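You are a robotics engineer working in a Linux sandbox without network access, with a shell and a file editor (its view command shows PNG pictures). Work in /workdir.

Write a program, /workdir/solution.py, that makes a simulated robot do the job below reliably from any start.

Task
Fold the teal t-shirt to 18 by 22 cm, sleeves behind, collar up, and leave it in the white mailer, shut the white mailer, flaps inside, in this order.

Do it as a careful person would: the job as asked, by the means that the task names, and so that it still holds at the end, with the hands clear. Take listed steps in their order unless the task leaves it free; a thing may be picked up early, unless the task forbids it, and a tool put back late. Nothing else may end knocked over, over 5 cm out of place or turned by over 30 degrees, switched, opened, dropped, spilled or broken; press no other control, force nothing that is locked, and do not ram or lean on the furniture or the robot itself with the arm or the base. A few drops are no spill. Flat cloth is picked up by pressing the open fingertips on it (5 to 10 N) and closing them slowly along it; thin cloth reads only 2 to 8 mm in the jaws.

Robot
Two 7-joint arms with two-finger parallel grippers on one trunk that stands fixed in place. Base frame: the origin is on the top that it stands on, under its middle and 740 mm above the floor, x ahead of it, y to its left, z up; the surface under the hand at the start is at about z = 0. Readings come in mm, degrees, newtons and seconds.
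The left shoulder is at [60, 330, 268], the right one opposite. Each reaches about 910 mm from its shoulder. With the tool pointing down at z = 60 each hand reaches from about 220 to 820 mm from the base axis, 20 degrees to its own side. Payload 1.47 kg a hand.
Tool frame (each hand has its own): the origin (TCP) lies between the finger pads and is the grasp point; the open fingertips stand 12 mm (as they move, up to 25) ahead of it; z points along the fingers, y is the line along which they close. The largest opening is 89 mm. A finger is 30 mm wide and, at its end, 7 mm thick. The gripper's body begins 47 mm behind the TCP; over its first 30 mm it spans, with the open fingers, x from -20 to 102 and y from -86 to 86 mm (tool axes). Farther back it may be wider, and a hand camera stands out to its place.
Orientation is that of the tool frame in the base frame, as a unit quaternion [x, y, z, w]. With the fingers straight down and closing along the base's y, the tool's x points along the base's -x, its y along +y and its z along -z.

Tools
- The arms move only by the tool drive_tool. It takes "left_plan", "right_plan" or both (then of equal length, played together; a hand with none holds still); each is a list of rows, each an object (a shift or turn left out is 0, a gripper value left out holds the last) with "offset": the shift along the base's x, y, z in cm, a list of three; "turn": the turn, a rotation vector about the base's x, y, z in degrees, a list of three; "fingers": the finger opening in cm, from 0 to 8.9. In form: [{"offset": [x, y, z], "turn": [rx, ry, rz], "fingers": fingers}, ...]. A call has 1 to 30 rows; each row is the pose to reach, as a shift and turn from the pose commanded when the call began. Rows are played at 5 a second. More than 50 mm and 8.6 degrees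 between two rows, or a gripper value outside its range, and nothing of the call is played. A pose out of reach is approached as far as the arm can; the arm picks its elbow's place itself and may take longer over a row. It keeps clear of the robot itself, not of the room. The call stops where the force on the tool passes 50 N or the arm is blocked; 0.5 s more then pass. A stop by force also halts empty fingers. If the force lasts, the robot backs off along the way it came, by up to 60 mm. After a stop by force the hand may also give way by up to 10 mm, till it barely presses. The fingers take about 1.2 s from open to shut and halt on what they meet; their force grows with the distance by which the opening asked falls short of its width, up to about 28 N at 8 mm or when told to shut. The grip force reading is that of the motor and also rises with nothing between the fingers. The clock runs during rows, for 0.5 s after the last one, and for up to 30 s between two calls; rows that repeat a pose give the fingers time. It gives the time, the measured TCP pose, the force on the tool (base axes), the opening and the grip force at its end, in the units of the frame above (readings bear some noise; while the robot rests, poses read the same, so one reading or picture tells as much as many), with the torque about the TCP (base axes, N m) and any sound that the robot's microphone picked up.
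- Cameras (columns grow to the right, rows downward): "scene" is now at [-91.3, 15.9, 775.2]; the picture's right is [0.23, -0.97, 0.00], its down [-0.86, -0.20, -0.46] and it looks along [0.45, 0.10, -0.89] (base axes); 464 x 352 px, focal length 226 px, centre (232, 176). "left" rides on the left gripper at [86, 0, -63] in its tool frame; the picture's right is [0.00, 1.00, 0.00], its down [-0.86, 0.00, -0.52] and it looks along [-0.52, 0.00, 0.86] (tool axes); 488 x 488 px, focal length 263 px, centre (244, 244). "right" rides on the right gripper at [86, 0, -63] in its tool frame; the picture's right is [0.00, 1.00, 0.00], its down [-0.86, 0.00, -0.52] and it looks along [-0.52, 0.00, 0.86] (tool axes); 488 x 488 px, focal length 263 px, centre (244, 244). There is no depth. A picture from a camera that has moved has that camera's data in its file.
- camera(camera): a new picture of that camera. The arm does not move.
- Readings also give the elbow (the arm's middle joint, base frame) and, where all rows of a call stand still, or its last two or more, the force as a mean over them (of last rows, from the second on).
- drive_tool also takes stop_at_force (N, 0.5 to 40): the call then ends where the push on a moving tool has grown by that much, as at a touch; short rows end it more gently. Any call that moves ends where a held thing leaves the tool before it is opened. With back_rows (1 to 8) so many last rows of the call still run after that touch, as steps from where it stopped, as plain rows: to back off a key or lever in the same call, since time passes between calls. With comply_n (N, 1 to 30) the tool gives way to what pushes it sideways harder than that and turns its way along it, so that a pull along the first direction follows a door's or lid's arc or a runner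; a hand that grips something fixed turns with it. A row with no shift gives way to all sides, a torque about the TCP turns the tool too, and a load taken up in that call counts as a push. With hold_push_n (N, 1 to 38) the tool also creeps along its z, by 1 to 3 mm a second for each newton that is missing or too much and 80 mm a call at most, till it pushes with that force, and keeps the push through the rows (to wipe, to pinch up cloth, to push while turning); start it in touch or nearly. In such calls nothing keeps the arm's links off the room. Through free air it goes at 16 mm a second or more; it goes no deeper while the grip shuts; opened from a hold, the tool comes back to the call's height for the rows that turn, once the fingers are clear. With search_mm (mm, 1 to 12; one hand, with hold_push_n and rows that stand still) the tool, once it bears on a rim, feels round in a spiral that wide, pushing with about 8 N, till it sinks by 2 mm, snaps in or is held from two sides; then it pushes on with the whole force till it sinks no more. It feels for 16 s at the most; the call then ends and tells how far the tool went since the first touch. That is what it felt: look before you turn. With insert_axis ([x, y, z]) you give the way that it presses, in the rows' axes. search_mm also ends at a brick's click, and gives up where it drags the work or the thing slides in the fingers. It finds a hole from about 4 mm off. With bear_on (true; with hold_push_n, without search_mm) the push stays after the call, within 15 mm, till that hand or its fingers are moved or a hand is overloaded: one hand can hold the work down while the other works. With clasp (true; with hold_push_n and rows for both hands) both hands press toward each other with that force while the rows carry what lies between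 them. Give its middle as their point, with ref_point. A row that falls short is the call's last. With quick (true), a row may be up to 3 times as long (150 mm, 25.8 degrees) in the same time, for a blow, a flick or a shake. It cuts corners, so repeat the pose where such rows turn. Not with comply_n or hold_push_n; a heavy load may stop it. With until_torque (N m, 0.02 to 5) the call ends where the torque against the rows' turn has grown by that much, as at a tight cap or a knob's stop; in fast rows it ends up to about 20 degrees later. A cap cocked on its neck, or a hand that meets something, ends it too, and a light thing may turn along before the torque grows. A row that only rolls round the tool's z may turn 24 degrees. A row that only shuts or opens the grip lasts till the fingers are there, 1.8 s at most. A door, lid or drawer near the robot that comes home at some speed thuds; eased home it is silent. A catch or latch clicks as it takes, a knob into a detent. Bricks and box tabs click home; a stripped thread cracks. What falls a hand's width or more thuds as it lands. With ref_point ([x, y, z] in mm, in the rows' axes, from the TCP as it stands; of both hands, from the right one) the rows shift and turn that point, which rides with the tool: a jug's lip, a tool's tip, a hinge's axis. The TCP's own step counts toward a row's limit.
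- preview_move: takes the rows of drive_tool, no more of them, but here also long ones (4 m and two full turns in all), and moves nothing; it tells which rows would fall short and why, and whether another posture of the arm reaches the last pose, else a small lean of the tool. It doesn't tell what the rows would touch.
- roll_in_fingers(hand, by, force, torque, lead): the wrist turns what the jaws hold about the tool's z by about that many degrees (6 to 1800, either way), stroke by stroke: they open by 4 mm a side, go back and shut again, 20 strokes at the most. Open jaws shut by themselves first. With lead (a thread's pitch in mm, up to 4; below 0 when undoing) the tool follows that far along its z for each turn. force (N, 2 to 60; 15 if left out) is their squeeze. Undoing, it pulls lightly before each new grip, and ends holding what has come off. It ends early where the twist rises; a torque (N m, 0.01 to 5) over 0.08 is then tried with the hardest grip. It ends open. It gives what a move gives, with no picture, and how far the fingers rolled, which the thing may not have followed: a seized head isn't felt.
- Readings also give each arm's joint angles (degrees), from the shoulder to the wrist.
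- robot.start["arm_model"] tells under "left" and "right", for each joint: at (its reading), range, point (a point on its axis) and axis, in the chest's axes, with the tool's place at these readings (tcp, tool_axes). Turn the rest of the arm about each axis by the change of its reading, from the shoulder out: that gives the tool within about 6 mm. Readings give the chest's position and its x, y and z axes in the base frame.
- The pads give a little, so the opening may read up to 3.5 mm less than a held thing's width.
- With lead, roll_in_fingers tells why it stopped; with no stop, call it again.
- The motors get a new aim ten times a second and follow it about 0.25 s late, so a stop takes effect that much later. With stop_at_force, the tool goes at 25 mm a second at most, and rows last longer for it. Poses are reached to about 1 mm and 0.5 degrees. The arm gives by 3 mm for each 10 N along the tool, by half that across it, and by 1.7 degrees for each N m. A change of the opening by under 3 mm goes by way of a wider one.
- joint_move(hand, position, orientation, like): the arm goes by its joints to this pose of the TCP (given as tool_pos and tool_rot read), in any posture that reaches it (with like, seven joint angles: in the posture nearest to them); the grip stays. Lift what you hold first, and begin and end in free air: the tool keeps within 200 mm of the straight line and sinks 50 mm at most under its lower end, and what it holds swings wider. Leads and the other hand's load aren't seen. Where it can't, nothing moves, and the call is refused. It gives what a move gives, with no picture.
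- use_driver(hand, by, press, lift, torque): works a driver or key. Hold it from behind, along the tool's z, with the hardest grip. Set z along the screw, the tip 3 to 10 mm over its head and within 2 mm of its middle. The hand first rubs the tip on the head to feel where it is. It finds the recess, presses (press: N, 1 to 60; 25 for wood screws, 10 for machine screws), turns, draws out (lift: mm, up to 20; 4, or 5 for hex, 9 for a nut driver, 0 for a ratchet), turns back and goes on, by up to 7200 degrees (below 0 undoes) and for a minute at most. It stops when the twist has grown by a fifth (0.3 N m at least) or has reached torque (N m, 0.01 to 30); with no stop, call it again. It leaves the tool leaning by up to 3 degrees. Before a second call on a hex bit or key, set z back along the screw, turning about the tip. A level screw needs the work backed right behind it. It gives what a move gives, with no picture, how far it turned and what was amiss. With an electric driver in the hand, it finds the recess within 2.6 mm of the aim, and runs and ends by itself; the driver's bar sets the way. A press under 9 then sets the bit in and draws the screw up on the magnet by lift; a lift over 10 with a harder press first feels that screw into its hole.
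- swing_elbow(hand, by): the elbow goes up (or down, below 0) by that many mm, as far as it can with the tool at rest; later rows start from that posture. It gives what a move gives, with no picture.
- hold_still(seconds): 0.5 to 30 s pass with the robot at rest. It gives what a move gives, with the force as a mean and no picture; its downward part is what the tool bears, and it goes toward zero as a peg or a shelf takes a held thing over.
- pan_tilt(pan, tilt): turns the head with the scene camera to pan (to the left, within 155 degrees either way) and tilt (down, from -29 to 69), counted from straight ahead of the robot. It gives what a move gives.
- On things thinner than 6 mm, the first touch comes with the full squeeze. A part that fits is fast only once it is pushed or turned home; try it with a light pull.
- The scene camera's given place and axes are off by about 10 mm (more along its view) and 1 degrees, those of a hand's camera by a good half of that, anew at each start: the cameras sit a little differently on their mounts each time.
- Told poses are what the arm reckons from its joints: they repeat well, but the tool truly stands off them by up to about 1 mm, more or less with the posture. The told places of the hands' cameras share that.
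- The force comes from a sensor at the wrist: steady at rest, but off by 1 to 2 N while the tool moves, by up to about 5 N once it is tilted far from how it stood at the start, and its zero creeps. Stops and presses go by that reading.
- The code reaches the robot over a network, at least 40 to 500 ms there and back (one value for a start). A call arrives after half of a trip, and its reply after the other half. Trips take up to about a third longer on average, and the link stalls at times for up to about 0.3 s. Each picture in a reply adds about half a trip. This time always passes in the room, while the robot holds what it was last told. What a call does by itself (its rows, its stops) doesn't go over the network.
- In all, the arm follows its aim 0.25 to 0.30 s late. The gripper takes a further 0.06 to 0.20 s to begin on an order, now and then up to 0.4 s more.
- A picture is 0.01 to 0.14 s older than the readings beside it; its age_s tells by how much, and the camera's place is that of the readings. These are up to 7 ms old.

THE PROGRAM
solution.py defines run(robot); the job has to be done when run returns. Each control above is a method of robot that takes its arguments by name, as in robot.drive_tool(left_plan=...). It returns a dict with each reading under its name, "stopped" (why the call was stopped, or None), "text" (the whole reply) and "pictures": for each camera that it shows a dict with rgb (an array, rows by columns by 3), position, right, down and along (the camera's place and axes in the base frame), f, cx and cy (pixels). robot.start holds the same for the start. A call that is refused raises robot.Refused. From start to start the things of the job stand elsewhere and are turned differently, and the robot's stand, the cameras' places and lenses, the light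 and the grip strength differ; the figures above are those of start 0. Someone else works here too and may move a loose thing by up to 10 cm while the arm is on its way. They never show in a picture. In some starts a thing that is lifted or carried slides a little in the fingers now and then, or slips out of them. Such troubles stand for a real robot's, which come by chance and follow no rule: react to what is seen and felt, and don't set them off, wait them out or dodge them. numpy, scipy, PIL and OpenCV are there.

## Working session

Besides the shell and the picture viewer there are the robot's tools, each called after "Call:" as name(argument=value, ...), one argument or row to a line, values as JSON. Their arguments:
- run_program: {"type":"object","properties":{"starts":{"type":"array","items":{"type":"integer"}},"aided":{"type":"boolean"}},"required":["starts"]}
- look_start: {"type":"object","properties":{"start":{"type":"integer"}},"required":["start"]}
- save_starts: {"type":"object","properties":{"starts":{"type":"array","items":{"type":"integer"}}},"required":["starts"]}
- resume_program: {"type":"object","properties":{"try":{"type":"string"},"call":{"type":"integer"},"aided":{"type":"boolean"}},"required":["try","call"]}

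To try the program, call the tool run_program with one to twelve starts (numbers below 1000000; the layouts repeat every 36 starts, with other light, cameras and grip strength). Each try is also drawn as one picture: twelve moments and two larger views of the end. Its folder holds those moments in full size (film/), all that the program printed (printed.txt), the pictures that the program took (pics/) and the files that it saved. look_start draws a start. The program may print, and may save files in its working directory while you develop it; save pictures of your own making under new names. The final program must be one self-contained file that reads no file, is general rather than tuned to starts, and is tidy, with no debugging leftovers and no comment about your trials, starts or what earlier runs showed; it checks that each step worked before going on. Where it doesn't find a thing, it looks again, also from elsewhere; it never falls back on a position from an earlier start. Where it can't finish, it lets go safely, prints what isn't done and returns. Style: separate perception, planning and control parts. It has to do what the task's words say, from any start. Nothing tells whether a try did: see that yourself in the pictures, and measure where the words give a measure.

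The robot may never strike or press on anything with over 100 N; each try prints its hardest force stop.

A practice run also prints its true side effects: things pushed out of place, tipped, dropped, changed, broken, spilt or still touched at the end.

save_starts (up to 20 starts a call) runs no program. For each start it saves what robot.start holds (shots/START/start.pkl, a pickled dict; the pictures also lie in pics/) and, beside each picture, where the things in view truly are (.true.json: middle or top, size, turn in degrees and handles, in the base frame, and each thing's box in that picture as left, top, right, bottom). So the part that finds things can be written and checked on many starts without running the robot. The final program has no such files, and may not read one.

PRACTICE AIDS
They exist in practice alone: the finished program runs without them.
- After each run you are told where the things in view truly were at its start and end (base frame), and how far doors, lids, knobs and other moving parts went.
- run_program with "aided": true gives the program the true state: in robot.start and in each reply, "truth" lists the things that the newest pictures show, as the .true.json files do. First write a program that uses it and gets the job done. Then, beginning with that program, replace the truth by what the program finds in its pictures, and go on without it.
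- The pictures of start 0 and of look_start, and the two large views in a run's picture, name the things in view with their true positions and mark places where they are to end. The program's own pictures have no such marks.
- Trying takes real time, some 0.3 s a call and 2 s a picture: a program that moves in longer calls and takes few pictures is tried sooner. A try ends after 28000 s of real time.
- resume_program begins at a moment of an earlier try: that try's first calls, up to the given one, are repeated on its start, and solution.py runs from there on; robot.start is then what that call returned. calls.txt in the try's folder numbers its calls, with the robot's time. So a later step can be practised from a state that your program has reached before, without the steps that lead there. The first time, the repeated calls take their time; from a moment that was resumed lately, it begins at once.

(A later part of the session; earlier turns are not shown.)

Call:
run_program(
  starts=[1,3,4,5,8,10],
  aided=true,
)

```text
start 1: the program ran to its end; ended at 20 s after 7 calls; force stops 0; side effects: none; picture: runs/006_start1/film.png
truly, at the start (base frame, mm): white mailer inside top [305.0, 398.0, 3.0], turned 86.0 degrees; teal t-shirt middle [178.0, -54.0, 26.0], its own corners (two of the hem, then the upper outer ends) [[160.0, -46.0, 1.0], [194.0, -105.0, 1.0], [216.0, -141.0, 5.0], [112.0, 19.0, 1.0]], the middle of its top edge [178.0, -169.0, 1.0], 24% lying open; white mailer middle [309.0, 398.0, 2.0], turned 86.0 degrees; white mailer tuck flap middle [195.0, 406.0, 310.0], turned to 0.0 degrees (shut 90.0, open 0.0); white mailer lid middle [195.0, 406.0, 172.0], turned to -0.0 degrees (shut 90.0, open 0.0); white mailer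 right wall top middle [318.0, 538.0, 60.0], turned to 89.6 degrees (shut 90.0, open 0.0); white mailer right inner wall middle [318.0, 534.0, 31.0], turned to 89.7 degrees (shut 90.0, open 0.0); white mailer right outer wall middle [319.0, 541.0, 31.0], turned to 89.5 degrees (shut 90.0, open 0.0); white mailer front wall middle [423.0, 390.0, 30.0], turned to 90.0 degrees (shut 90.0, open 0.0); white mailer left lid wing middle [185.0, 252.0, 180.0], turned to -0.0 degrees (shut 90.0, open 0.0); white mailer left wall top middle [300.0, 258.0, 60.0], turned to 89.6 degrees (shut 90.0, open 0.0); white mailer back wall middle [195.0, 406.0, 31.0], turned to 90.0 degrees (shut 90.0, open 0.0); white mailer left outer wall middle [300.0, 255.0, 31.0], turned to 89.5 degrees (shut 90.0, open 0.0); white mailer left inner wall middle [300.0, 262.0, 31.0], turned to 89.7 degrees (shut 90.0, open 0.0); pencil tin middle [345.0, 710.0, 8.0], turned 86.0 degrees; cable box middle [265.0, 710.0, 9.0], turned 90.0 degrees
truly, at the end (base frame, mm): white mailer inside top [305.0, 398.0, 3.0], turned 86.0 degrees; teal t-shirt middle [178.0, -54.0, 26.0], its own corners (two of the hem, then the upper outer ends) [[160.0, -46.0, 1.0], [194.0, -105.0, 1.0], [216.0, -141.0, 5.0], [112.0, 19.0, 1.0]], the middle of its top edge [178.0, -169.0, 1.0], 24% lying open; white mailer middle [309.0, 398.0, 2.0], turned 86.0 degrees; white mailer left lid wing middle [185.0, 252.0, 180.0], turned to -0.0 degrees (shut 90.0, open 0.0); white mailer tuck flap middle [195.0, 406.0, 310.0], turned to 0.0 degrees (shut 90.0, open 0.0); white mailer left wall top middle [300.0, 258.0, 60.0], turned to 89.6 degrees (shut 90.0, open 0.0)
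truly, parts that move: white mailer tuck flap turns from 90 (shut) to 0 (open) degrees: 0 at the start, 0 to 0 on the way, 0 at the end; white mailer lid turns from 90 (shut) to 0 (open) degrees: -0 at the start, -0 to -0 on the way, -0 at the end; white mailer right wall top turns from 90 (shut) to 0 (open) degrees: 89.6 at the start, 89.6 to 89.6 on the way, 89.6 at the end; white mailer right inner wall turns from 90 (shut) to 0 (open) degrees: 89.7 at the start, 89.7 to 89.7 on the way, 89.7 at the end; white mailer right outer wall turns from 90 (shut) to 0 (open) degrees: 89.5 at the start, 89.5 to 89.5 on the way, 89.5 at the end; white mailer front wall turns from 90 (shut) to 0 (open) degrees: 90 at the start, 90 to 90 on the way, 90 at the end; white mailer left lid wing turns from 90 (shut) to 0 (open) degrees: -0 at the start, -0 to -0 on the way, -0 at the end; white mailer left wall top turns from 90 (shut) to 0 (open) degrees: 89.6 at the start, 89.6 to 89.6 on the way, 89.6 at the end
wall 1798030111.833691
 t=0.0 stop None | l [388.0, 510.0, 311.8] F[0.0, 0.0, 0.0] o88.8 g0.1 | r [388.6, 45.3, 307.2] F[0.0, 0.0, 0.0] o88.8 g0.0 real 0
     [-43.0, -20.9, 11.9, 123.5, 4.3, 77.0, 147.2] [26.1, 283.0, 560.0] [44.9, 3.8, 4.1, 99.4, -0.3, 76.8, -131.0] [107.9, -276.9, 557.0]
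 t=3.8 stop None | l [388.0, 510.0, 311.7] F[0.1, 0.3, 0.2] o88.8 g0.0 | r [330.1, -249.7, 399.2] F[0.4, 0.0, 0.0] o88.8 g0.0 real 4
     [-43.0, -20.9, 11.9, 123.5, 4.3, 77.0, 147.2] [26.1, 283.0, 560.0] [16.4, -35.7, 0.2, 120.3, -0.1, 95.3, 16.7] [-63.0, -366.0, 537.0]
 t=7.6 stop None | l [400.0, 299.9, 450.2] F[0.4, -0.1, 0.1] o88.8 g0.0 | r [330.3, -249.6, 399.3] F[0.2, 0.1, 0.1] o88.8 g0.0 real 8
     [2.5, -21.5, 1.9, 101.3, 0.7, 100.1, 4.0] [1.2, 331.0, 560.1] [16.4, -35.7, 0.2, 120.3, -0.1, 95.3, 16.6] [-63.0, -366.0, 537.0]
 t=10.3 stop None | l [380.2, 100.7, 449.6] F[0.0, 0.0, -0.4] o88.8 g0.1 | r [330.3, -249.5, 399.3] F[0.0, 0.1, 0.0] o88.8 g0.1 real 11
     [12.0, -12.5, 19.4, 92.5, 4.1, 99.3, 32.2] [41.1, 316.2, 565.1] [16.4, -35.7, 0.2, 120.3, -0.1, 95.3, 16.6] [-63.0, -366.0, 537.0]
 t=12.9 stop None | l [379.5, 51.0, 130.3] F[0.5, 0.2, 0.0] o88.8 g0.1 | r [379.6, -251.1, 130.9] F[0.1, 0.1, 0.3] o88.8 g0.0 real 13
     [14.8, -0.6, 26.4, 134.9, 0.2, 45.7, 41.5] [97.2, 295.8, 560.8] [14.9, -18.8, -1.1, 153.2, -0.1, 45.9, 13.8] [17.0, -342.0, 562.0]
 t=15.7 stop None | l [150.5, 60.4, 129.6] F[0.3, 0.0, -0.1] o88.8 g0.0 | r [200.5, -200.9, 130.4] F[0.1, 0.0, -0.1] o88.8 g0.1 real 17
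     [37.1, -34.9, 36.1, 160.4, 25.2, 52.0, 52.2] [-65.1, 385.0, 532.9] [32.6, -60.3, 11.5, 176.0, 11.5, 64.3, 33.2] [-139.0, -444.2, 457.9]
 t=19.2 stop None | l [379.4, 99.7, 449.8] F[0.3, -0.2, 0.1] o88.8 g0.1 | r [199.4, -50.5, 450.4] F[-0.1, -0.1, -0.2] o88.8 g0.0 real 20
     [19.2, -12.1, 13.8, 92.5, 2.8, 99.2, 33.6] [45.0, 322.0, 565.1] [32.3, -15.9, 11.5, 96.5, 22.5, 116.5, 49.8] [27.9, -338.0, 564.0]
wall 1798030134.6157427

start 3: the program ran to its end; ended at 17 s after 7 calls; force stops 0; side effects: none; picture: runs/006_start3/film.png
truly, at the start (base frame, mm): white mailer inside top [361.0, 335.0, 3.0], turned 91.0 degrees; teal t-shirt middle [178.0, -54.0, 26.0], its own corners (two of the hem, then the upper outer ends) [[160.0, -46.0, 1.0], [194.0, -105.0, 1.0], [216.0, -141.0, 5.0], [112.0, 19.0, 1.0]], the middle of its top edge [178.0, -169.0, 1.0], 24% lying open; white mailer middle [365.0, 335.0, 2.0], turned 91.0 degrees; white mailer right lid wing middle [249.0, 488.0, 180.0], turned to -0.0 degrees (shut 90.0, open 0.0); white mailer tuck flap middle [249.0, 334.0, 310.0], turned to -0.0 degrees (shut 90.0, open 0.0); white mailer right wall top middle [364.0, 475.0, 60.0], turned to 89.6 degrees (shut 90.0, open 0.0); white mailer lid middle [250.0, 334.0, 172.0], turned to -0.4 degrees (shut 90.0, open 0.0); white mailer right outer wall middle [364.0, 478.0, 31.0], turned to 89.5 degrees (shut 90.0, open 0.0); white mailer front wall middle [479.0, 336.0, 30.0], turned to 90.0 degrees (shut 90.0, open 0.0); white mailer back wall middle [251.0, 334.0, 31.0], turned to 90.0 degrees (shut 90.0, open 0.0); pencil tin middle [345.0, 710.0, 8.0], turned 86.0 degrees; white mailer left lid wing middle [252.0, 180.0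, 180.0], turned to -0.0 degrees (shut 90.0, open 0.0); cable box middle [265.0, 710.0, 9.0], turned 90.0 degrees; white mailer left wall top middle [366.0, 195.0, 60.0], turned to 89.6 degrees (shut 90.0, open 0.0); white mailer left inner wall middle [366.0, 199.0, 31.0], turned to 89.7 degrees (shut 90.0, open 0.0); white mailer left outer wall middle [366.0, 191.0, 31.0], turned to 89.5 degrees (shut 90.0, open 0.0)
truly, at the end (base frame, mm): white mailer inside top [361.0, 335.0, 3.0], turned 91.0 degrees; teal t-shirt middle [178.0, -54.0, 26.0], its own corners (two of the hem, then the upper outer ends) [[160.0, -46.0, 1.0], [194.0, -105.0, 1.0], [216.0, -141.0, 5.0], [112.0, 19.0, 1.0]], the middle of its top edge [178.0, -169.0, 1.0], 24% lying open; white mailer middle [365.0, 335.0, 2.0], turned 91.0 degrees; white mailer tuck flap middle [249.0, 334.0, 310.0], turned to -0.0 degrees (shut 90.0, open 0.0); white mailer left lid wing middle [252.0, 180.0, 180.0], turned to -0.0 degrees (shut 90.0, open 0.0); white mailer lid middle [250.0, 334.0, 172.0], turned to -0.4 degrees (shut 90.0, open 0.0); white mailer left wall top middle [366.0, 195.0, 60.0], turned to 89.6 degrees (shut 90.0, open 0.0); white mailer left outer wall middle [366.0, 191.0, 31.0], turned to 89.5 degrees (shut 90.0, open 0.0); white mailer left inner wall middle [366.0, 199.0, 31.0], turned to 89.7 degrees (shut 90.0, open 0.0)
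truly, parts that move: white mailer right lid wing turns from 90 (shut) to 0 (open) degrees: -0 at the start, -0 to -0 on the way, -0 at the end; white mailer tuck flap turns from 90 (shut) to 0 (open) degrees: -0 at the start, -0 to -0 on the way, -0 at the end; white mailer right wall top turns from 90 (shut) to 0 (open) degrees: 89.6 at the start, 89.6 to 89.6 on the way, 89.6 at the end; white mailer lid turns from 90 (shut) to 0 (open) degrees: -0.4 at the start, -0.4 to -0.4 on the way, -0.4 at the end; white mailer right outer wall turns from 90 (shut) to 0 (open) degrees: 89.5 at the start, 89.5 to 89.5 on the way, 89.5 at the end; white mailer front wall turns from 90 (shut) to 0 (open) degrees: 90 at the start, 90 to 90 on the way, 90 at the end; white mailer back wall turns from 90 (shut) to 0 (open) degrees: 90 at the start, 90 to 90 on the way, 90 at the end; white mailer left lid wing turns from 90 (shut) to 0 (open) degrees: -0 at the start, -0 to -0 on the way, -0 at the end
wall 1798030112.330484
 t=0.0 stop None | l [401.9, 499.3, 312.5] F[0.0, 0.0, 0.0] o88.9 g0.1 | r [665.2, -330.2, 215.5] F[0.0, 0.0, 0.0] o88.9 g0.1 real 0
     [-44.7, -19.9, 15.5, 122.2, 5.4, 77.1, 148.7] [33.1, 282.8, 561.1] [-39.0, 39.6, 56.8, 80.9, -33.2, 77.2, -161.0] [250.0, -426.9, 474.8]
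 t=4.3 stop None | l [401.9, 499.3, 312.5] F[-0.1, 0.3, 0.1] o88.9 g0.1 | r [329.8, -250.3, 400.2] F[-0.3, -0.1, 0.2] o88.9 g0.0 real 4
     [-44.7, -19.9, 15.5, 122.2, 5.4, 77.0, 148.7] [33.1, 282.8, 561.1] [16.9, -35.7, -0.4, 120.1, -0.1, 95.5, 16.7] [-62.1, -368.0, 537.0]
 t=8.0 stop None | l [400.5, 300.0, 450.3] F[0.3, 0.1, -0.2] o88.9 g0.0 | r [330.0, -250.3, 400.2] F[0.1, 0.1, 0.1] o88.9 g0.1 real 8
     [3.3, -21.4, 1.2, 101.1, 0.4, 100.2, 4.3] [2.0, 332.0, 560.1] [16.9, -35.6, -0.4, 120.1, -0.1, 95.5, 16.6] [-62.1, -368.0, 537.0]
 t=9.8 stop None | l [379.4, 99.6, 449.5] F[0.1, -0.4, -0.1] o88.9 g0.1 | r [330.0, -250.3, 400.3] F[-0.1, -0.1, -0.1] o88.9 g0.2 real 11
     [10.8, -12.6, 20.6, 92.5, 4.3, 99.3, 31.5] [41.1, 315.0, 564.9] [16.9, -35.6, -0.4, 120.1, -0.1, 95.5, 16.6] [-61.9, -366.9, 536.9]
 t=12.1 stop None | l [378.9, 50.0, 129.4] F[0.3, 0.0, 0.0] o88.9 g0.0 | r [380.0, -250.2, 130.4] F[0.0, 0.0, 0.0] o88.9 g0.1 real 13
     [13.6, -0.4, 27.7, 134.8, 0.1, 45.8, 41.6] [97.9, 296.2, 561.1] [15.3, -18.6, -1.4, 153.2, -0.4, 45.6, 14.3] [18.0, -343.0, 562.0]
 t=14.1 stop None | l [149.3, 60.4, 129.8] F[0.1, 0.0, 0.1] o88.9 g0.2 | r [200.0, -200.3, 129.8] F[0.1, 0.2, 0.2] o88.9 g0.0 real 15
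     [36.5, -35.5, 37.0, 160.4, 26.0, 52.3, 51.8] [-67.9, 385.0, 531.2] [33.0, -60.2, 11.9, 176.1, 11.4, 64.1, 34.0] [-138.0, -445.0, 458.0]
 t=16.6 stop None | l [379.4, 100.4, 449.9] F[0.1, 0.4, 0.0] o88.9 g0.0 | r [199.9, -49.8, 449.6] F[-0.1, -0.3, -0.3] o88.9 g0.1 real 19
     [18.4, -12.2, 14.3, 92.5, 3.0, 99.3, 33.2] [44.0, 322.1, 565.0] [32.4, -16.0, 11.7, 96.6, 22.1, 116.1, 49.9] [28.0, -338.2, 564.1]
wall 1798030132.457002

start 4: the program ran to its end; ended at 18 s after 7 calls; force stops 0; side effects: none; picture: runs/006_start4/film.png
truly, at the start (base frame, mm): white mailer inside top [341.0, 452.0, 3.0], turned 82.0 degrees; teal t-shirt middle [178.0, -54.0, 26.0], its own corners (two of the hem, then the upper outer ends) [[160.0, -46.0, 1.0], [194.0, -105.0, 1.0], [216.0, -141.0, 5.0], [112.0, 19.0, 1.0]], the middle of its top edge [178.0, -169.0, 1.0], 24% lying open; white mailer middle [345.0, 451.0, 2.0], turned 82.0 degrees; white mailer tuck flap middle [232.0, 467.0, 310.0], turned to 0.0 degrees (shut 90.0, open 0.0); white mailer lid middle [232.0, 467.0, 172.0], turned to -0.0 degrees (shut 90.0, open 0.0); white mailer right lid wing middle [254.0, 619.0, 180.0], turned to -0.0 degrees (shut 90.0, open 0.0); white mailer left lid wing middle [211.0, 314.0, 180.0], turned to -0.0 degrees (shut 90.0, open 0.0); white mailer right wall top middle [365.0, 590.0, 60.0], turned to 89.6 degrees (shut 90.0, open 0.0); white mailer front wall middle [458.0, 435.0, 30.0], turned to 90.0 degrees (shut 90.0, open 0.0); white mailer left wall top middle [325.0, 312.0, 60.0], turned to 89.6 degrees (shut 90.0, open 0.0); white mailer right inner wall middle [364.0, 586.0, 31.0], turned to 89.7 degrees (shut 90.0, open 0.0); white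 mailer right outer wall middle [365.0, 593.0, 31.0], turned to 89.5 degrees (shut 90.0, open 0.0); white mailer back wall middle [232.0, 467.0, 31.0], turned to 90.0 degrees (shut 90.0, open 0.0); white mailer left inner wall middle [326.0, 316.0, 31.0], turned to 89.7 degrees (shut 90.0, open 0.0); white mailer left outer wall middle [325.0, 309.0, 31.0], turned to 89.5 degrees (shut 90.0, open 0.0); pencil tin middle [345.0, 710.0, 8.0], turned 86.0 degrees
truly, at the end (base frame, mm): white mailer inside top [341.0, 452.0, 3.0], turned 82.0 degrees; teal t-shirt middle [178.0, -54.0, 26.0], its own corners (two of the hem, then the upper outer ends) [[160.0, -46.0, 1.0], [194.0, -105.0, 1.0], [216.0, -141.0, 5.0], [112.0, 19.0, 1.0]], the middle of its top edge [178.0, -169.0, 1.0], 24% lying open; white mailer middle [345.0, 451.0, 2.0], turned 82.0 degrees; white mailer left lid wing middle [211.0, 314.0, 180.0], turned to -0.0 degrees (shut 90.0, open 0.0); white mailer tuck flap middle [232.0, 467.0, 310.0], turned to 0.0 degrees (shut 90.0, open 0.0); white mailer left wall top middle [325.0, 312.0, 60.0], turned to 89.6 degrees (shut 90.0, open 0.0)
truly, parts that move: white mailer tuck flap turns from 90 (shut) to 0 (open) degrees: 0 at the start, 0 to 0 on the way, 0 at the end; white mailer lid turns from 90 (shut) to 0 (open) degrees: -0 at the start, -0 to -0 on the way, -0 at the end; white mailer right lid wing turns from 90 (shut) to 0 (open) degrees: -0 at the start, -0 to -0 on the way, -0 at the end; white mailer left lid wing turns from 90 (shut) to 0 (open) degrees: -0 at the start, -0 to -0 on the way, -0 at the end; white mailer right wall top turns from 90 (shut) to 0 (open) degrees: 89.6 at the start, 89.6 to 89.6 on the way, 89.6 at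 the end; white mailer front wall turns from 90 (shut) to 0 (open) degrees: 90 at the start, 90 to 90 on the way, 90 at the end; white mailer left wall top turns from 90 (shut) to 0 (open) degrees: 89.6 at the start, 89.6 to 89.6 on the way, 89.6 at the end; white mailer right inner wall turns from 90 (shut) to 0 (open) degrees: 89.7 at the start, 89.7 to 89.7 on the way, 89.7 at the end
wall 1798030135.5756862
 t=0.0 stop None | l [385.5, 458.0, 344.1] F[0.0, 0.0, 0.0] o88.8 g0.1 | r [390.6, 28.5, 298.7] F[0.0, 0.0, 0.0] o88.8 g0.1 real 0
     [-48.2, -27.0, 20.5, 121.8, 9.2, 83.9, 149.2] [14.0, 251.0, 550.9] [35.4, 1.7, 12.1, 103.4, -0.5, 75.0, -132.3] [102.2, -286.1, 559.1]
 t=3.8 stop None | l [385.5, 458.0, 344.0] F[0.0, 0.1, -0.1] o88.8 g0.1 | r [330.1, -250.0, 399.5] F[-0.1, 0.1, 0.3] o88.8 g0.1 real 3
     [-48.2, -27.0, 20.5, 121.8, 9.2, 83.9, 149.2] [14.0, 251.0, 550.9] [16.7, -35.7, -0.2, 120.2, 0.0, 95.4, 16.5] [-62.9, -367.0, 537.1]
 t=7.5 stop None | l [400.1, 300.0, 449.5] F[-0.1, 0.0, 0.0] o88.8 g0.0 | r [330.3, -250.0, 399.6] F[0.0, 0.1, 0.1] o88.8 g0.0 real 7
     [5.0, -21.6, 0.1, 101.5, -0.1, 99.9, 4.8] [1.0, 334.7, 560.0] [16.7, -35.6, -0.2, 120.2, 0.0, 95.4, 16.5] [-62.9, -367.0, 537.1]
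 t=9.3 stop None | l [379.2, 99.5, 450.3] F[0.1, 0.0, -0.2] o88.8 g0.1 | r [330.3, -249.9, 399.7] F[-0.2, 0.3, 0.0] o88.8 g0.1 real 9
     [12.4, -12.2, 19.2, 92.1, 4.3, 99.7, 32.1] [43.0, 316.0, 564.9] [16.7, -35.6, -0.2, 120.2, 0.0, 95.4, 16.5] [-62.9, -367.0, 537.1]
 t=11.6 stop None | l [379.9, 49.7, 131.1] F[-0.1, -0.2, 0.2] o88.8 g0.1 | r [378.8, -250.2, 130.2] F[-0.3, 0.1, -0.1] o88.8 g0.1 real 11
     [15.2, -0.4, 25.9, 134.5, 0.7, 46.1, 40.8] [97.8, 295.9, 560.9] [14.9, -18.9, -0.8, 153.4, -0.7, 45.6, 14.7] [16.0, -342.2, 562.0]
 t=13.7 stop None | l [149.8, 59.8, 130.2] F[0.2, -0.2, 0.1] o88.8 g0.0 | r [199.7, -200.4, 130.1] F[-0.1, 0.1, 0.2] o88.8 g0.1 real 12
     [37.3, -35.1, 35.8, 160.4, 25.6, 52.0, 51.6] [-65.0, 387.0, 531.9] [33.2, -60.5, 12.2, 176.1, 11.3, 64.2, 34.2] [-138.0, -446.0, 457.1]
 t=17.1 stop None | l [378.7, 99.4, 450.1] F[0.1, 0.1, 0.0] o88.8 g0.0 | r [199.7, -50.1, 450.0] F[0.0, 0.2, 0.0] o88.8 g0.1 real 15
     [19.5, -11.9, 13.4, 92.3, 3.1, 99.5, 33.3] [46.1, 321.9, 565.0] [32.4, -15.8, 11.6, 96.4, 22.3, 116.5, 50.1] [29.0, -337.1, 563.9]
wall 1798030151.1076143

start 5: the program ran to its end; ended at 19 s after 7 calls; force stops 0; side effects: none; picture: runs/006_start5/film.png
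truly, at the start (base frame, mm): white mailer inside top [316.0, 330.0, 3.0], turned 90.0 degrees; teal t-shirt middle [178.0, -104.0, 26.0], its own corners (two of the hem, then the upper outer ends) [[160.0, -96.0, 1.0], [194.0, -155.0, 1.0], [216.0, -191.0, 5.0], [112.0, -31.0, 1.0]], the middle of its top edge [178.0, -219.0, 1.0], 24% lying open; white mailer middle [320.0, 330.0, 2.0], turned 90.0 degrees; white mailer tuck flap middle [206.0, 330.0, 310.0], turned to 0.0 degrees (shut 90.0, open 0.0); white mailer right lid wing middle [206.0, 484.0, 180.0], turned to -0.0 degrees (shut 90.0, open 0.0); white mailer lid middle [206.0, 330.0, 172.0], turned to -0.0 degrees (shut 90.0, open 0.0); white mailer left lid wing middle [206.0, 176.0, 180.0], turned to -0.0 degrees (shut 90.0, open 0.0); white mailer right wall top middle [320.0, 470.0, 60.0], turned to 89.6 degrees (shut 90.0, open 0.0); white mailer right inner wall middle [320.0, 466.0, 31.0], turned to 89.7 degrees (shut 90.0, open 0.0); white mailer right outer wall middle [320.0, 474.0, 31.0], turned to 89.5 degrees (shut 90.0, open 0.0); white mailer front wall middle [434.0, 330.0, 30.0], turned to 90.0 degrees (shut 90.0, open 0.0); white mailer left wall top middle [320.0, 190.0, 60.0], turned to 89.6 degrees (shut 90.0, open 0.0); white mailer left outer wall middle [320.0, 186.0, 31.0], turned to 89.5 degrees (shut 90.0, open 0.0); white mailer left inner wall middle [320.0, 194.0, 31.0], turned to 89.7 degrees (shut 90.0, open 0.0); white mailer back wall middle [206.0, 330.0, 31.0], turned to 90.0 degrees (shut 90.0, open 0.0); white mailer left back ear middle [259.0, 190.0, 29.0], turned to 89.8 degrees (shut 90.0, open 0.0)
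truly, at the end (base frame, mm): white mailer inside top [320.0, 330.0, 3.0], turned 91.0 degrees; teal t-shirt middle [178.0, -104.0, 26.0], its own corners (two of the hem, then the upper outer ends) [[160.0, -96.0, 1.0], [194.0, -155.0, 1.0], [216.0, -191.0, 5.0], [112.0, -31.0, 1.0]], the middle of its top edge [178.0, -219.0, 1.0], 24% lying open; white mailer middle [324.0, 330.0, 2.0], turned 91.0 degrees; white mailer tuck flap middle [215.0, 328.0, 310.0], turned to 0.0 degrees (shut 90.0, open 0.0); white mailer left lid wing middle [216.0, 174.0, 180.0], turned to 0.5 degrees (shut 90.0, open 0.0); white mailer lid middle [212.0, 328.0, 172.0], turned to 1.2 degrees (shut 90.0, open 0.0); white mailer left wall top middle [326.0, 190.0, 60.0], turned to 89.6 degrees (shut 90.0, open 0.0); white mailer left outer wall middle [327.0, 187.0, 31.0], turned to 89.5 degrees (shut 90.0, open 0.0); white mailer left inner wall middle [326.0, 194.0, 31.0], turned to 89.7 degrees (shut 90.0, open 0.0); white mailer left back ear middle [265.0, 189.0, 29.0], turned to 89.8 degrees (shut 90.0, open 0.0)
truly, parts that move: white mailer tuck flap turns from 90 (shut) to 0 (open) degrees: 0 at the start, 0 to 0 on the way, 0 at the end; white mailer right lid wing turns from 90 (shut) to 0 (open) degrees: -0 at the start, -0 to -0 on the way, -0 at the end; white mailer lid turns from 90 (shut) to 0 (open) degrees: -0 at the start, -0 to 1.2 on the way, 1.2 at the end; white mailer left lid wing turns from 90 (shut) to 0 (open) degrees: -0 at the start, -0 to 0.5 on the way, 0.5 at the end; white mailer right wall top turns from 90 (shut) to 0 (open) degrees: 89.6 at the start, 89.6 to 89.6 on the way, 89.6 at the end; white mailer right inner wall turns from 90 (shut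) to 0 (open) degrees: 89.7 at the start, 89.7 to 89.7 on the way, 89.7 at the end; white mailer right outer wall turns from 90 (shut) to 0 (open) degrees: 89.5 at the start, 89.5 to 89.5 on the way, 89.5 at the end; white mailer front wall turns from 90 (shut) to 0 (open) degrees: 90 at the start, 90 to 90 on the way, 90 at the end
wall 1798030112.2289562
 t=0.0 stop None | l [371.8, 400.3, 333.8] F[0.0, 0.0, 0.0] o88.9 g0.1 | r [389.4, 32.8, 335.4] F[0.0, 0.0, 0.0] o88.9 g0.0 real 0
     [-38.8, -33.3, 19.0, 127.9, 10.4, 84.0, 156.2] [-21.9, 242.0, 540.0] [43.6, 2.3, 4.2, 96.7, -0.2, 81.1, -132.2] [104.1, -283.0, 558.9]
 t=3.8 stop None | l [371.8, 400.3, 333.8] F[0.2, -0.1, -0.2] o88.9 g0.0 | r [329.6, -250.3, 400.5] F[-0.2, 0.2, 0.4] o88.9 g0.0 real 4
     [-38.8, -33.3, 19.0, 127.9, 10.4, 84.0, 156.2] [-21.9, 242.0, 540.0] [16.7, -35.7, -0.1, 120.1, -0.1, 95.6, 16.5] [-62.9, -367.1, 537.0]
 t=7.6 stop None | l [400.2, 299.9, 450.0] F[0.2, -0.1, 0.2] o88.9 g0.0 | r [329.8, -250.0, 400.5] F[-0.3, -0.2, 0.2] o88.9 g0.1 real 8
     [4.3, -21.5, 0.5, 101.3, 0.2, 100.0, 5.0] [1.9, 333.9, 559.9] [16.7, -35.6, -0.1, 120.0, -0.1, 95.6, 16.5] [-62.1, -367.0, 537.1]
 t=10.1 stop None | l [379.9, 100.2, 449.9] F[-0.3, 0.2, 0.0] o88.9 g0.1 | r [329.8, -250.1, 400.4] F[-0.2, -0.1, 0.4] o88.9 g0.1 real 10
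     [11.8, -12.3, 19.6, 92.1, 4.3, 99.7, 31.4] [43.1, 315.9, 565.1] [16.7, -35.6, -0.1, 120.0, -0.1, 95.6, 16.5] [-62.1, -367.0, 537.1]
 t=13.2 stop None | l [379.7, 50.6, 129.9] F[0.0, -0.3, -0.1] o88.9 g0.0 | r [379.9, -249.9, 129.2] F[0.1, -0.4, 0.7] o88.9 g0.0 real 14
     [14.7, -0.4, 26.4, 134.7, 0.5, 45.9, 40.5] [98.1, 296.1, 561.2] [15.1, -18.6, -1.0, 153.4, -0.5, 45.2, 14.4] [18.1, -342.0, 562.0]
 t=15.2 stop None | l [150.0, 60.3, 129.9] F[0.1, -0.1, 0.1] o88.9 g0.1 | r [200.4, -200.8, 128.6] F[0.0, -0.3, -0.4] o88.9 g0.1 real 16
     [36.9, -35.0, 36.2, 160.3, 25.6, 52.3, 51.2] [-65.1, 384.9, 532.0] [32.9, -60.3, 11.7, 176.3, 11.4, 63.8, 33.7] [-138.0, -446.1, 457.9]
 t=18.6 stop None | l [379.4, 99.9, 449.8] F[0.0, -0.5, -0.2] o88.9 g0.0 | r [199.9, -50.6, 449.2] F[0.7, -0.3, -0.5] o88.9 g0.1 real 20
     [19.1, -11.9, 13.7, 92.2, 3.0, 99.6, 32.7] [46.1, 322.2, 564.9] [32.4, -16.1, 11.4, 96.9, 22.3, 116.1, 49.7] [28.1, -337.8, 564.1]
wall 1798030134.5885434

start 8: the program ran to its end; ended at 17 s after 7 calls; force stops 0; side effects: none; picture: runs/006_start8/film.png
truly, at the start (base frame, mm): white mailer inside top [316.0, 380.0, 3.0], turned 90.0 degrees; teal t-shirt middle [178.0, -54.0, 26.0], its own corners (two of the hem, then the upper outer ends) [[160.0, -46.0, 1.0], [194.0, -105.0, 1.0], [216.0, -141.0, 5.0], [112.0, 19.0, 1.0]], the middle of its top edge [178.0, -169.0, 1.0], 24% lying open; white mailer middle [320.0, 380.0, 2.0], turned 90.0 degrees; white mailer tuck flap middle [206.0, 380.0, 310.0], turned to 0.0 degrees (shut 90.0, open 0.0); white mailer right wall top middle [320.0, 520.0, 60.0], turned to 89.6 degrees (shut 90.0, open 0.0); white mailer lid middle [206.0, 380.0, 172.0], turned to -0.0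 degrees (shut 90.0, open 0.0); white mailer front wall middle [434.0, 380.0, 30.0], turned to 90.0 degrees (shut 90.0, open 0.0); white mailer right inner wall middle [320.0, 516.0, 31.0], turned to 89.7 degrees (shut 90.0, open 0.0); white mailer right outer wall middle [320.0, 524.0, 31.0], turned to 89.5 degrees (shut 90.0, open 0.0); white mailer left wall top middle [320.0, 240.0, 60.0], turned to 89.6 degrees (shut 90.0, open 0.0); white mailer left front ear middle [381.0, 240.0, 29.0], turned to 89.8 degrees (shut 90.0, open 0.0); white mailer left lid wing middle [206.0, 226.0, 180.0], turned to -0.0 degrees (shut 90.0, open 0.0); white mailer left outer wall middle [320.0, 236.0, 31.0], turned to 89.5 degrees (shut 90.0, open 0.0); white mailer left inner wall middle [320.0, 244.0, 31.0], turned to 89.7 degrees (shut 90.0, open 0.0); white mailer back wall middle [206.0, 380.0, 31.0], turned to 90.0 degrees (shut 90.0, open 0.0); pencil tin middle [345.0, 710.0, 8.0], turned 86.0 degrees
truly, at the end (base frame, mm): white mailer inside top [316.0, 380.0, 3.0], turned 90.0 degrees; teal t-shirt middle [178.0, -54.0, 26.0], its own corners (two of the hem, then the upper outer ends) [[160.0, -46.0, 1.0], [194.0, -105.0, 1.0], [216.0, -141.0, 5.0], [112.0, 19.0, 1.0]], the middle of its top edge [178.0, -169.0, 1.0], 24% lying open; white mailer middle [320.0, 380.0, 2.0], turned 90.0 degrees; white mailer left lid wing middle [206.0, 226.0, 180.0], turned to -0.0 degrees (shut 90.0, open 0.0); white mailer tuck flap middle [206.0, 380.0, 310.0], turned to 0.0 degrees (shut 90.0, open 0.0); white mailer left wall top middle [320.0, 240.0, 60.0], turned to 89.6 degrees (shut 90.0, open 0.0); white mailer lid middle [206.0, 380.0, 172.0], turned to -0.0 degrees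 (shut 90.0, open 0.0); white mailer left front ear middle [381.0, 240.0, 29.0], turned to 89.8 degrees (shut 90.0, open 0.0); white mailer left outer wall middle [320.0, 236.0, 31.0], turned to 89.5 degrees (shut 90.0, open 0.0); white mailer left inner wall middle [320.0, 244.0, 31.0], turned to 89.7 degrees (shut 90.0, open 0.0)
truly, parts that move: white mailer tuck flap turns from 90 (shut) to 0 (open) degrees: 0 at the start, 0 to 0 on the way, 0 at the end; white mailer right wall top turns from 90 (shut) to 0 (open) degrees: 89.6 at the start, 89.6 to 89.6 on the way, 89.6 at the end; white mailer lid turns from 90 (shut) to 0 (open) degrees: -0 at the start, -0 to -0 on the way, -0 at the end; white mailer front wall turns from 90 (shut) to 0 (open) degrees: 90 at the start, 90 to 90 on the way, 90 at the end; white mailer right inner wall turns from 90 (shut) to 0 (open) degrees: 89.7 at the start, 89.7 to 89.7 on the way, 89.7 at the end; white mailer right outer wall turns from 90 (shut) to 0 (open) degrees: 89.5 at the start, 89.5 to 89.5 on the way, 89.5 at the end; white mailer left wall top turns from 90 (shut) to 0 (open) degrees: 89.6 at the start, 89.6 to 89.6 on the way, 89.6 at the end; white mailer left front ear turns from 90 (shut) to 0 (open) degrees: 89.8 at the start, 89.8 to 89.8 on the way, 89.8 at the end
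wall 1798030112.6278543
 t=0.0 stop None | l [424.7, 480.2, 302.7] F[0.0, 0.0, 0.0] o88.7 g0.0 | r [457.3, 72.2, 278.4] F[0.0, 0.0, 0.0] o88.7 g0.0 real 0
     [-68.8, -22.3, 39.1, 121.2, 14.3, 76.7, 144.8] [63.9, 250.1, 555.0] [42.1, 17.5, 3.9, 86.3, -1.2, 76.2, -133.9] [159.9, -235.1, 532.0]
 t=3.8 stop None | l [424.7, 480.2, 302.7] F[-0.2, -0.5, 0.2] o88.7 g0.2 | r [330.4, -250.2, 400.0] F[-0.2, -0.4, 0.0] o88.7 g0.0 real 4
     [-68.8, -22.2, 39.1, 121.2, 14.3, 76.7, 144.8] [63.9, 250.1, 555.0] [17.1, -35.7, -0.4, 120.2, -0.2, 95.3, 16.8] [-62.9, -368.1, 537.0]
 t=7.5 stop None | l [400.0, 300.1, 449.6] F[0.0, 0.0, 0.0] o88.7 g0.0 | r [330.4, -250.0, 400.0] F[-0.4, 0.0, -0.4] o88.7 g0.1 real 8
     [4.0, -21.6, 0.7, 101.4, 0.3, 100.0, 4.8] [1.1, 334.0, 560.2] [17.1, -35.7, -0.4, 120.2, -0.2, 95.3, 16.7] [-61.9, -368.1, 537.1]
 t=9.3 stop None | l [379.5, 99.8, 450.5] F[-0.3, 0.2, 0.4] o88.7 g0.0 | r [330.4, -250.0, 400.0] F[-0.2, -0.1, 0.0] o88.7 g0.0 real 10
     [11.5, -12.4, 20.0, 92.1, 4.1, 99.7, 31.9] [41.9, 315.0, 565.0] [17.1, -35.7, -0.4, 120.2, -0.2, 95.3, 16.7] [-61.9, -368.1, 537.1]
 t=11.7 stop None | l [380.0, 49.9, 130.5] F[-0.3, -0.1, -0.1] o88.7 g0.1 | r [378.7, -250.5, 129.7] F[-0.4, -0.3, -0.2] o88.7 g0.1 real 13
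     [14.3, -0.3, 26.9, 134.6, 0.1, 46.0, 41.3] [98.1, 296.0, 561.0] [15.4, -18.8, -1.5, 153.4, -0.6, 45.7, 14.4] [17.1, -343.0, 562.2]
 t=13.8 stop None | l [150.0, 60.3, 130.0] F[-0.4, -0.2, 0.4] o88.7 g0.1 | r [199.7, -200.4, 129.2] F[0.1, 0.2, 0.1] o88.7 g0.1 real 15
     [36.8, -35.2, 36.4, 160.4, 25.7, 52.2, 51.3] [-65.9, 386.0, 532.1] [33.0, -60.2, 11.8, 176.2, 11.4, 64.0, 33.8] [-138.0, -446.0, 458.0]
 t=16.6 stop None | l [379.8, 100.1, 450.7] F[-0.3, -0.3, -0.2] o88.7 g0.0 | r [199.6, -49.8, 449.5] F[-0.2, -0.2, -0.1] o88.7 g0.1 real 19
     [18.8, -12.0, 13.9, 92.2, 2.9, 99.5, 32.8] [45.9, 322.0, 565.3] [32.5, -15.9, 11.5, 96.6, 22.3, 116.3, 50.2] [27.8, -337.9, 564.0]
wall 1798030133.0503583

start 10: the program ran to its end; ended at 21 s after 7 calls; force stops 0; side effects: none; picture: runs/006_start10/film.png
truly, at the start (base frame, mm): white mailer inside top [316.0, 380.0, 3.0], turned 90.0 degrees; teal t-shirt middle [178.0, -54.0, 26.0], its own corners (two of the hem, then the upper outer ends) [[160.0, -46.0, 1.0], [194.0, -105.0, 1.0], [216.0, -141.0, 5.0], [112.0, 19.0, 1.0]], the middle of its top edge [178.0, -169.0, 1.0], 24% lying open; white mailer middle [320.0, 380.0, 2.0], turned 90.0 degrees; white mailer tuck flap middle [206.0, 380.0, 310.0], turned to 0.0 degrees (shut 90.0, open 0.0); white mailer right wall top middle [320.0, 520.0, 60.0], turned to 89.6 degrees (shut 90.0, open 0.0); white mailer lid middle [206.0, 380.0, 172.0], turned to -0.0 degrees (shut 90.0, open 0.0); white mailer left lid wing middle [206.0, 226.0, 180.0], turned to -0.0 degrees (shut 90.0, open 0.0); white mailer right inner wall middle [320.0, 516.0, 31.0], turned to 89.7 degrees (shut 90.0, open 0.0); white mailer right outer wall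 middle [320.0, 524.0, 31.0], turned to 89.5 degrees (shut 90.0, open 0.0); white mailer left wall top middle [320.0, 240.0, 60.0], turned to 89.6 degrees (shut 90.0, open 0.0); white mailer front wall middle [434.0, 380.0, 30.0], turned to 90.0 degrees (shut 90.0, open 0.0); white mailer left outer wall middle [320.0, 236.0, 31.0], turned to 89.5 degrees (shut 90.0, open 0.0); white mailer left inner wall middle [320.0, 244.0, 31.0], turned to 89.7 degrees (shut 90.0, open 0.0); white mailer back wall middle [206.0, 380.0, 31.0], turned to 90.0 degrees (shut 90.0, open 0.0); pencil tin middle [345.0, 710.0, 8.0], turned 86.0 degrees; cable box middle [265.0, 710.0, 9.0], turned 90.0 degrees
truly, at the end (base frame, mm): white mailer inside top [316.0, 380.0, 3.0], turned 90.0 degrees; teal t-shirt middle [178.0, -54.0, 26.0], its own corners (two of the hem, then the upper outer ends) [[160.0, -46.0, 1.0], [194.0, -105.0, 1.0], [216.0, -141.0, 5.0], [112.0, 19.0, 1.0]], the middle of its top edge [178.0, -169.0, 1.0], 24% lying open; white mailer middle [320.0, 380.0, 2.0], turned 90.0 degrees; white mailer left lid wing middle [206.0, 226.0, 180.0], turned to -0.0 degrees (shut 90.0, open 0.0); white mailer tuck flap middle [206.0, 380.0, 310.0], turned to 0.0 degrees (shut 90.0, open 0.0); white mailer left wall top middle [320.0, 240.0, 60.0], turned to 89.6 degrees (shut 90.0, open 0.0); white mailer lid middle [206.0, 380.0, 172.0], turned to -0.0 degrees (shut 90.0, open 0.0); white mailer left outer wall middle [320.0, 236.0, 31.0], turned to 89.5 degrees (shut 90.0, open 0.0); white mailer left inner wall middle [320.0, 244.0, 31.0], turned to 89.7 degrees (shut 90.0, open 0.0)
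truly, parts that move: white mailer tuck flap turns from 90 (shut) to 0 (open) degrees: 0 at the start, 0 to 0 on the way, 0 at the end; white mailer right wall top turns from 90 (shut) to 0 (open) degrees: 89.6 at the start, 89.6 to 89.6 on the way, 89.6 at the end; white mailer lid turns from 90 (shut) to 0 (open) degrees: -0 at the start, -0 to -0 on the way, -0 at the end; white mailer left lid wing turns from 90 (shut) to 0 (open) degrees: -0 at the start, -0 to -0 on the way, -0 at the end; white mailer right inner wall turns from 90 (shut) to 0 (open) degrees: 89.7 at the start, 89.7 to 89.7 on the way, 89.7 at the end; white mailer right outer wall turns from 90 (shut) to 0 (open) degrees: 89.5 at the start, 89.5 to 89.5 on the way, 89.5 at the end; white mailer left wall top turns from 90 (shut) to 0 (open) degrees: 89.6 at the start, 89.6 to 89.6 on the way, 89.6 at the end; white mailer front wall turns from 90 (shut) to 0 (open) degrees: 90 at the start, 90 to 90 on the way, 90 at the end
wall 1798030137.8626633
 t=0.0 stop None | l [377.9, 517.0, 316.1] F[0.0, 0.0, 0.0] o88.8 g0.1 | r [384.1, 76.5, 304.8] F[0.0, 0.0, 0.0] o88.8 g0.0 real 0
     [-58.4, -23.6, 22.8, 123.5, 9.1, 78.5, 140.8] [39.0, 256.7, 556.0] [46.9, 8.0, 5.0, 94.7, -0.7, 77.3, -128.1] [120.1, -258.8, 551.1]
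 t=3.8 stop None | l [377.9, 516.9, 316.1] F[0.3, -0.1, 0.2] o88.8 g0.0 | r [330.4, -250.3, 399.7] F[0.3, 0.0, -0.1] o88.8 g0.1 real 3
     [-58.4, -23.6, 22.8, 123.5, 9.1, 78.5, 140.8] [39.0, 256.7, 556.0] [16.8, -35.7, -0.2, 120.3, -0.2, 95.3, 16.8] [-63.1, -367.0, 536.9]
 t=7.7 stop None | l [399.9, 299.9, 450.0] F[0.2, 0.1, 0.6] o88.8 g0.1 | r [330.5, -250.1, 399.9] F[0.3, -0.1, -0.2] o88.8 g0.0 real 7
     [4.3, -21.4, 0.6, 101.2, 0.2, 100.2, 4.6] [2.0, 334.1, 559.9] [16.8, -35.7, -0.1, 120.2, -0.3, 95.3, 16.8] [-63.1, -367.0, 536.9]
 t=10.5 stop None | l [380.0, 101.0, 449.9] F[0.0, 0.3, 0.6] o88.8 g0.0 | r [330.5, -250.1, 399.8] F[0.0, -0.2, -0.1] o88.8 g0.1 real 9
     [11.7, -12.7, 19.6, 92.6, 4.3, 99.3, 32.0] [41.1, 316.1, 564.9] [16.8, -35.7, -0.1, 120.2, -0.2, 95.3, 16.8] [-63.1, -367.0, 536.9]
 t=13.1 stop None | l [379.9, 50.5, 130.8] F[0.5, -0.2, 0.8] o88.8 g0.0 | r [378.7, -250.2, 130.6] F[0.1, 0.1, 0.0] o88.8 g0.1 real 11
     [14.4, -0.5, 26.7, 134.8, 0.3, 45.8, 41.4] [96.9, 296.2, 561.1] [15.3, -18.8, -1.3, 153.3, -0.4, 45.8, 14.3] [16.9, -343.0, 562.2]
 t=16.1 stop None | l [150.1, 60.0, 130.0] F[0.0, 0.2, 0.4] o88.8 g0.1 | r [199.8, -200.3, 129.9] F[0.1, -0.1, -0.2] o88.8 g0.1 real 13
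     [36.9, -35.2, 36.3, 160.4, 25.6, 52.0, 52.0] [-65.8, 386.0, 532.0] [32.9, -60.3, 11.7, 176.1, 11.5, 64.2, 33.7] [-138.0, -446.2, 458.0]
 t=19.7 stop None | l [379.5, 99.4, 450.2] F[0.7, -0.2, 0.6] o88.8 g0.0 | r [199.9, -50.1, 450.3] F[0.3, -0.1, -0.1] o88.8 g0.0 real 15
     [19.0, -12.1, 13.9, 92.4, 3.0, 99.2, 33.5] [45.0, 322.1, 565.1] [32.6, -15.7, 11.4, 96.4, 22.3, 116.5, 49.8] [28.8, -336.9, 564.1]
wall 1798030154.5808613
```

```bash
cd /workdir; grep wall runs/*/printed.txt
```

```text
runs/004_start6/printed.txt:[{'name': 'white mailer inside', 'top': [316.0, 380.0, 3.0], 'size': [242.0, 201.0], 'yaw': 90.0}, {'name': 'teal t-shirt', 'centre': [178.0, -54.0, 26.0], 'corners': [[289.0, -89.0, 5.0], [240.0, 25.0, 31.0], [79.0, 37.0, 8.0], [144.0, -164.0, 8.0]], 'top_z': 73.0, 'own_corners': [[160.0, -46.0, 1.0], [194.0, -105.0, 1.0], [216.0, -141.0, 5.0], [112.0, 19.0, 1.0]], 'lies_open': 0.24, 'neck': [178.0, -169.0, 1.0]}, {'name': 'white mailer', 'centre': [320.0, 380.0, 2.0], 'size': [286.0, 228.0, 3.0], 'yaw': 90.0, 'tilt': 0, 'foot_top_z': [0.0, 3.0]}, {'name': 'white mailer right lid wing', 'centre': [206.0, 534.0, 180.0], 'handles': [[206.0, 553.0, 209.0]], 'moves': 'turns', 'axis': [0.0, 0.0, -1.0], 'pivot': [206.0, 512.0, 170.0], 'now': -0.0, 'shut_open': [90.0, 0.0]}, {'name': 'white mailer tuck flap', 'centre': [206.0, 380.0, 310.0], 'handles': [[206.0, 380.0, 327.0]], 'moves': 'turns', 'axis': [0.0, 1.0, 0.0], 'pivot': [206.0, 380.0, 284.0], 'now': 0.0, 'shut_open': [90.0, 0.0]}, {'name': 'white mailer right wall top', 'centre': [320.0, 520.0, 60.0], 'moves': 'turns', 'axis': [1.0, 0.0, 0.0], 'pivot': [320.0, 524.0, 60.0], 'now': 89.6, 'shut_open': [90.0, 0.0]}, {'name': 'pencil tin', 'centre': [345.0, 710.0, 8.0], 'size': [130.0, 30.0, 16.0], 'yaw':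 86.0, 'tilt': 0, 'foot_top_z': [0.0, 16.0]}, {'name': 'cable box', 'centre': [265.0, 710.0, 9.0], 'size': [100.0, 40.0, 17.0], 'yaw': 90.0, 'tilt': 0, 'foot_top_z': [0.0, 17.0]}, {'name': 'white mailer right outer wall', 'centre': [320.0, 523.0, 31.0], 'moves': 'turns', 'axis': [1.0, 0.0, 0.0], 'pivot': [320.0, 523.0, 2.0], 'now': 89.5, 'shut_open': [90.0, 0.0]}, {'name': 'white mailer right inner wall', 'centre': [320.0, 516.0, 31.0], 'handles': [[320.0, 516.0, 10.0]], 'moves': 'turns', 'axis': [1.0, 0.0, 0.0], 'pivot': [320.0, 517.0, 60.0], 'now': 89.7, 'shut_open': [90.0, 0.0]}, {'name': 'white mailer lid', 'centre': [206.0, 380.0, 172.0], 'moves': 'turns', 'axis': [0.0, 1.0, 0.0], 'pivot': [206.0, 380.0, 60.0], 'now': -0.0, 'shut_open': [90.0, 0.0]}]
runs/006_start1/printed.txt:wall 1798030111.833691
runs/006_start1/printed.txt:wall 1798030134.6157427
runs/006_start10/printed.txt:wall 1798030137.8626633
runs/006_start10/printed.txt:wall 1798030154.5808613
runs/006_start3/printed.txt:wall 1798030112.330484
runs/006_start3/printed.txt:wall 1798030132.457002
runs/006_start4/printed.txt:wall 1798030135.5756862
runs/006_start4/printed.txt:wall 1798030151.1076143
runs/006_start5/printed.txt:wall 1798030112.2289562
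runs/006_start5/printed.txt:wall 1798030134.5885434
runs/006_start8/printed.txt:wall 1798030112.6278543
runs/006_start8/printed.txt:wall 1798030133.0503583
```

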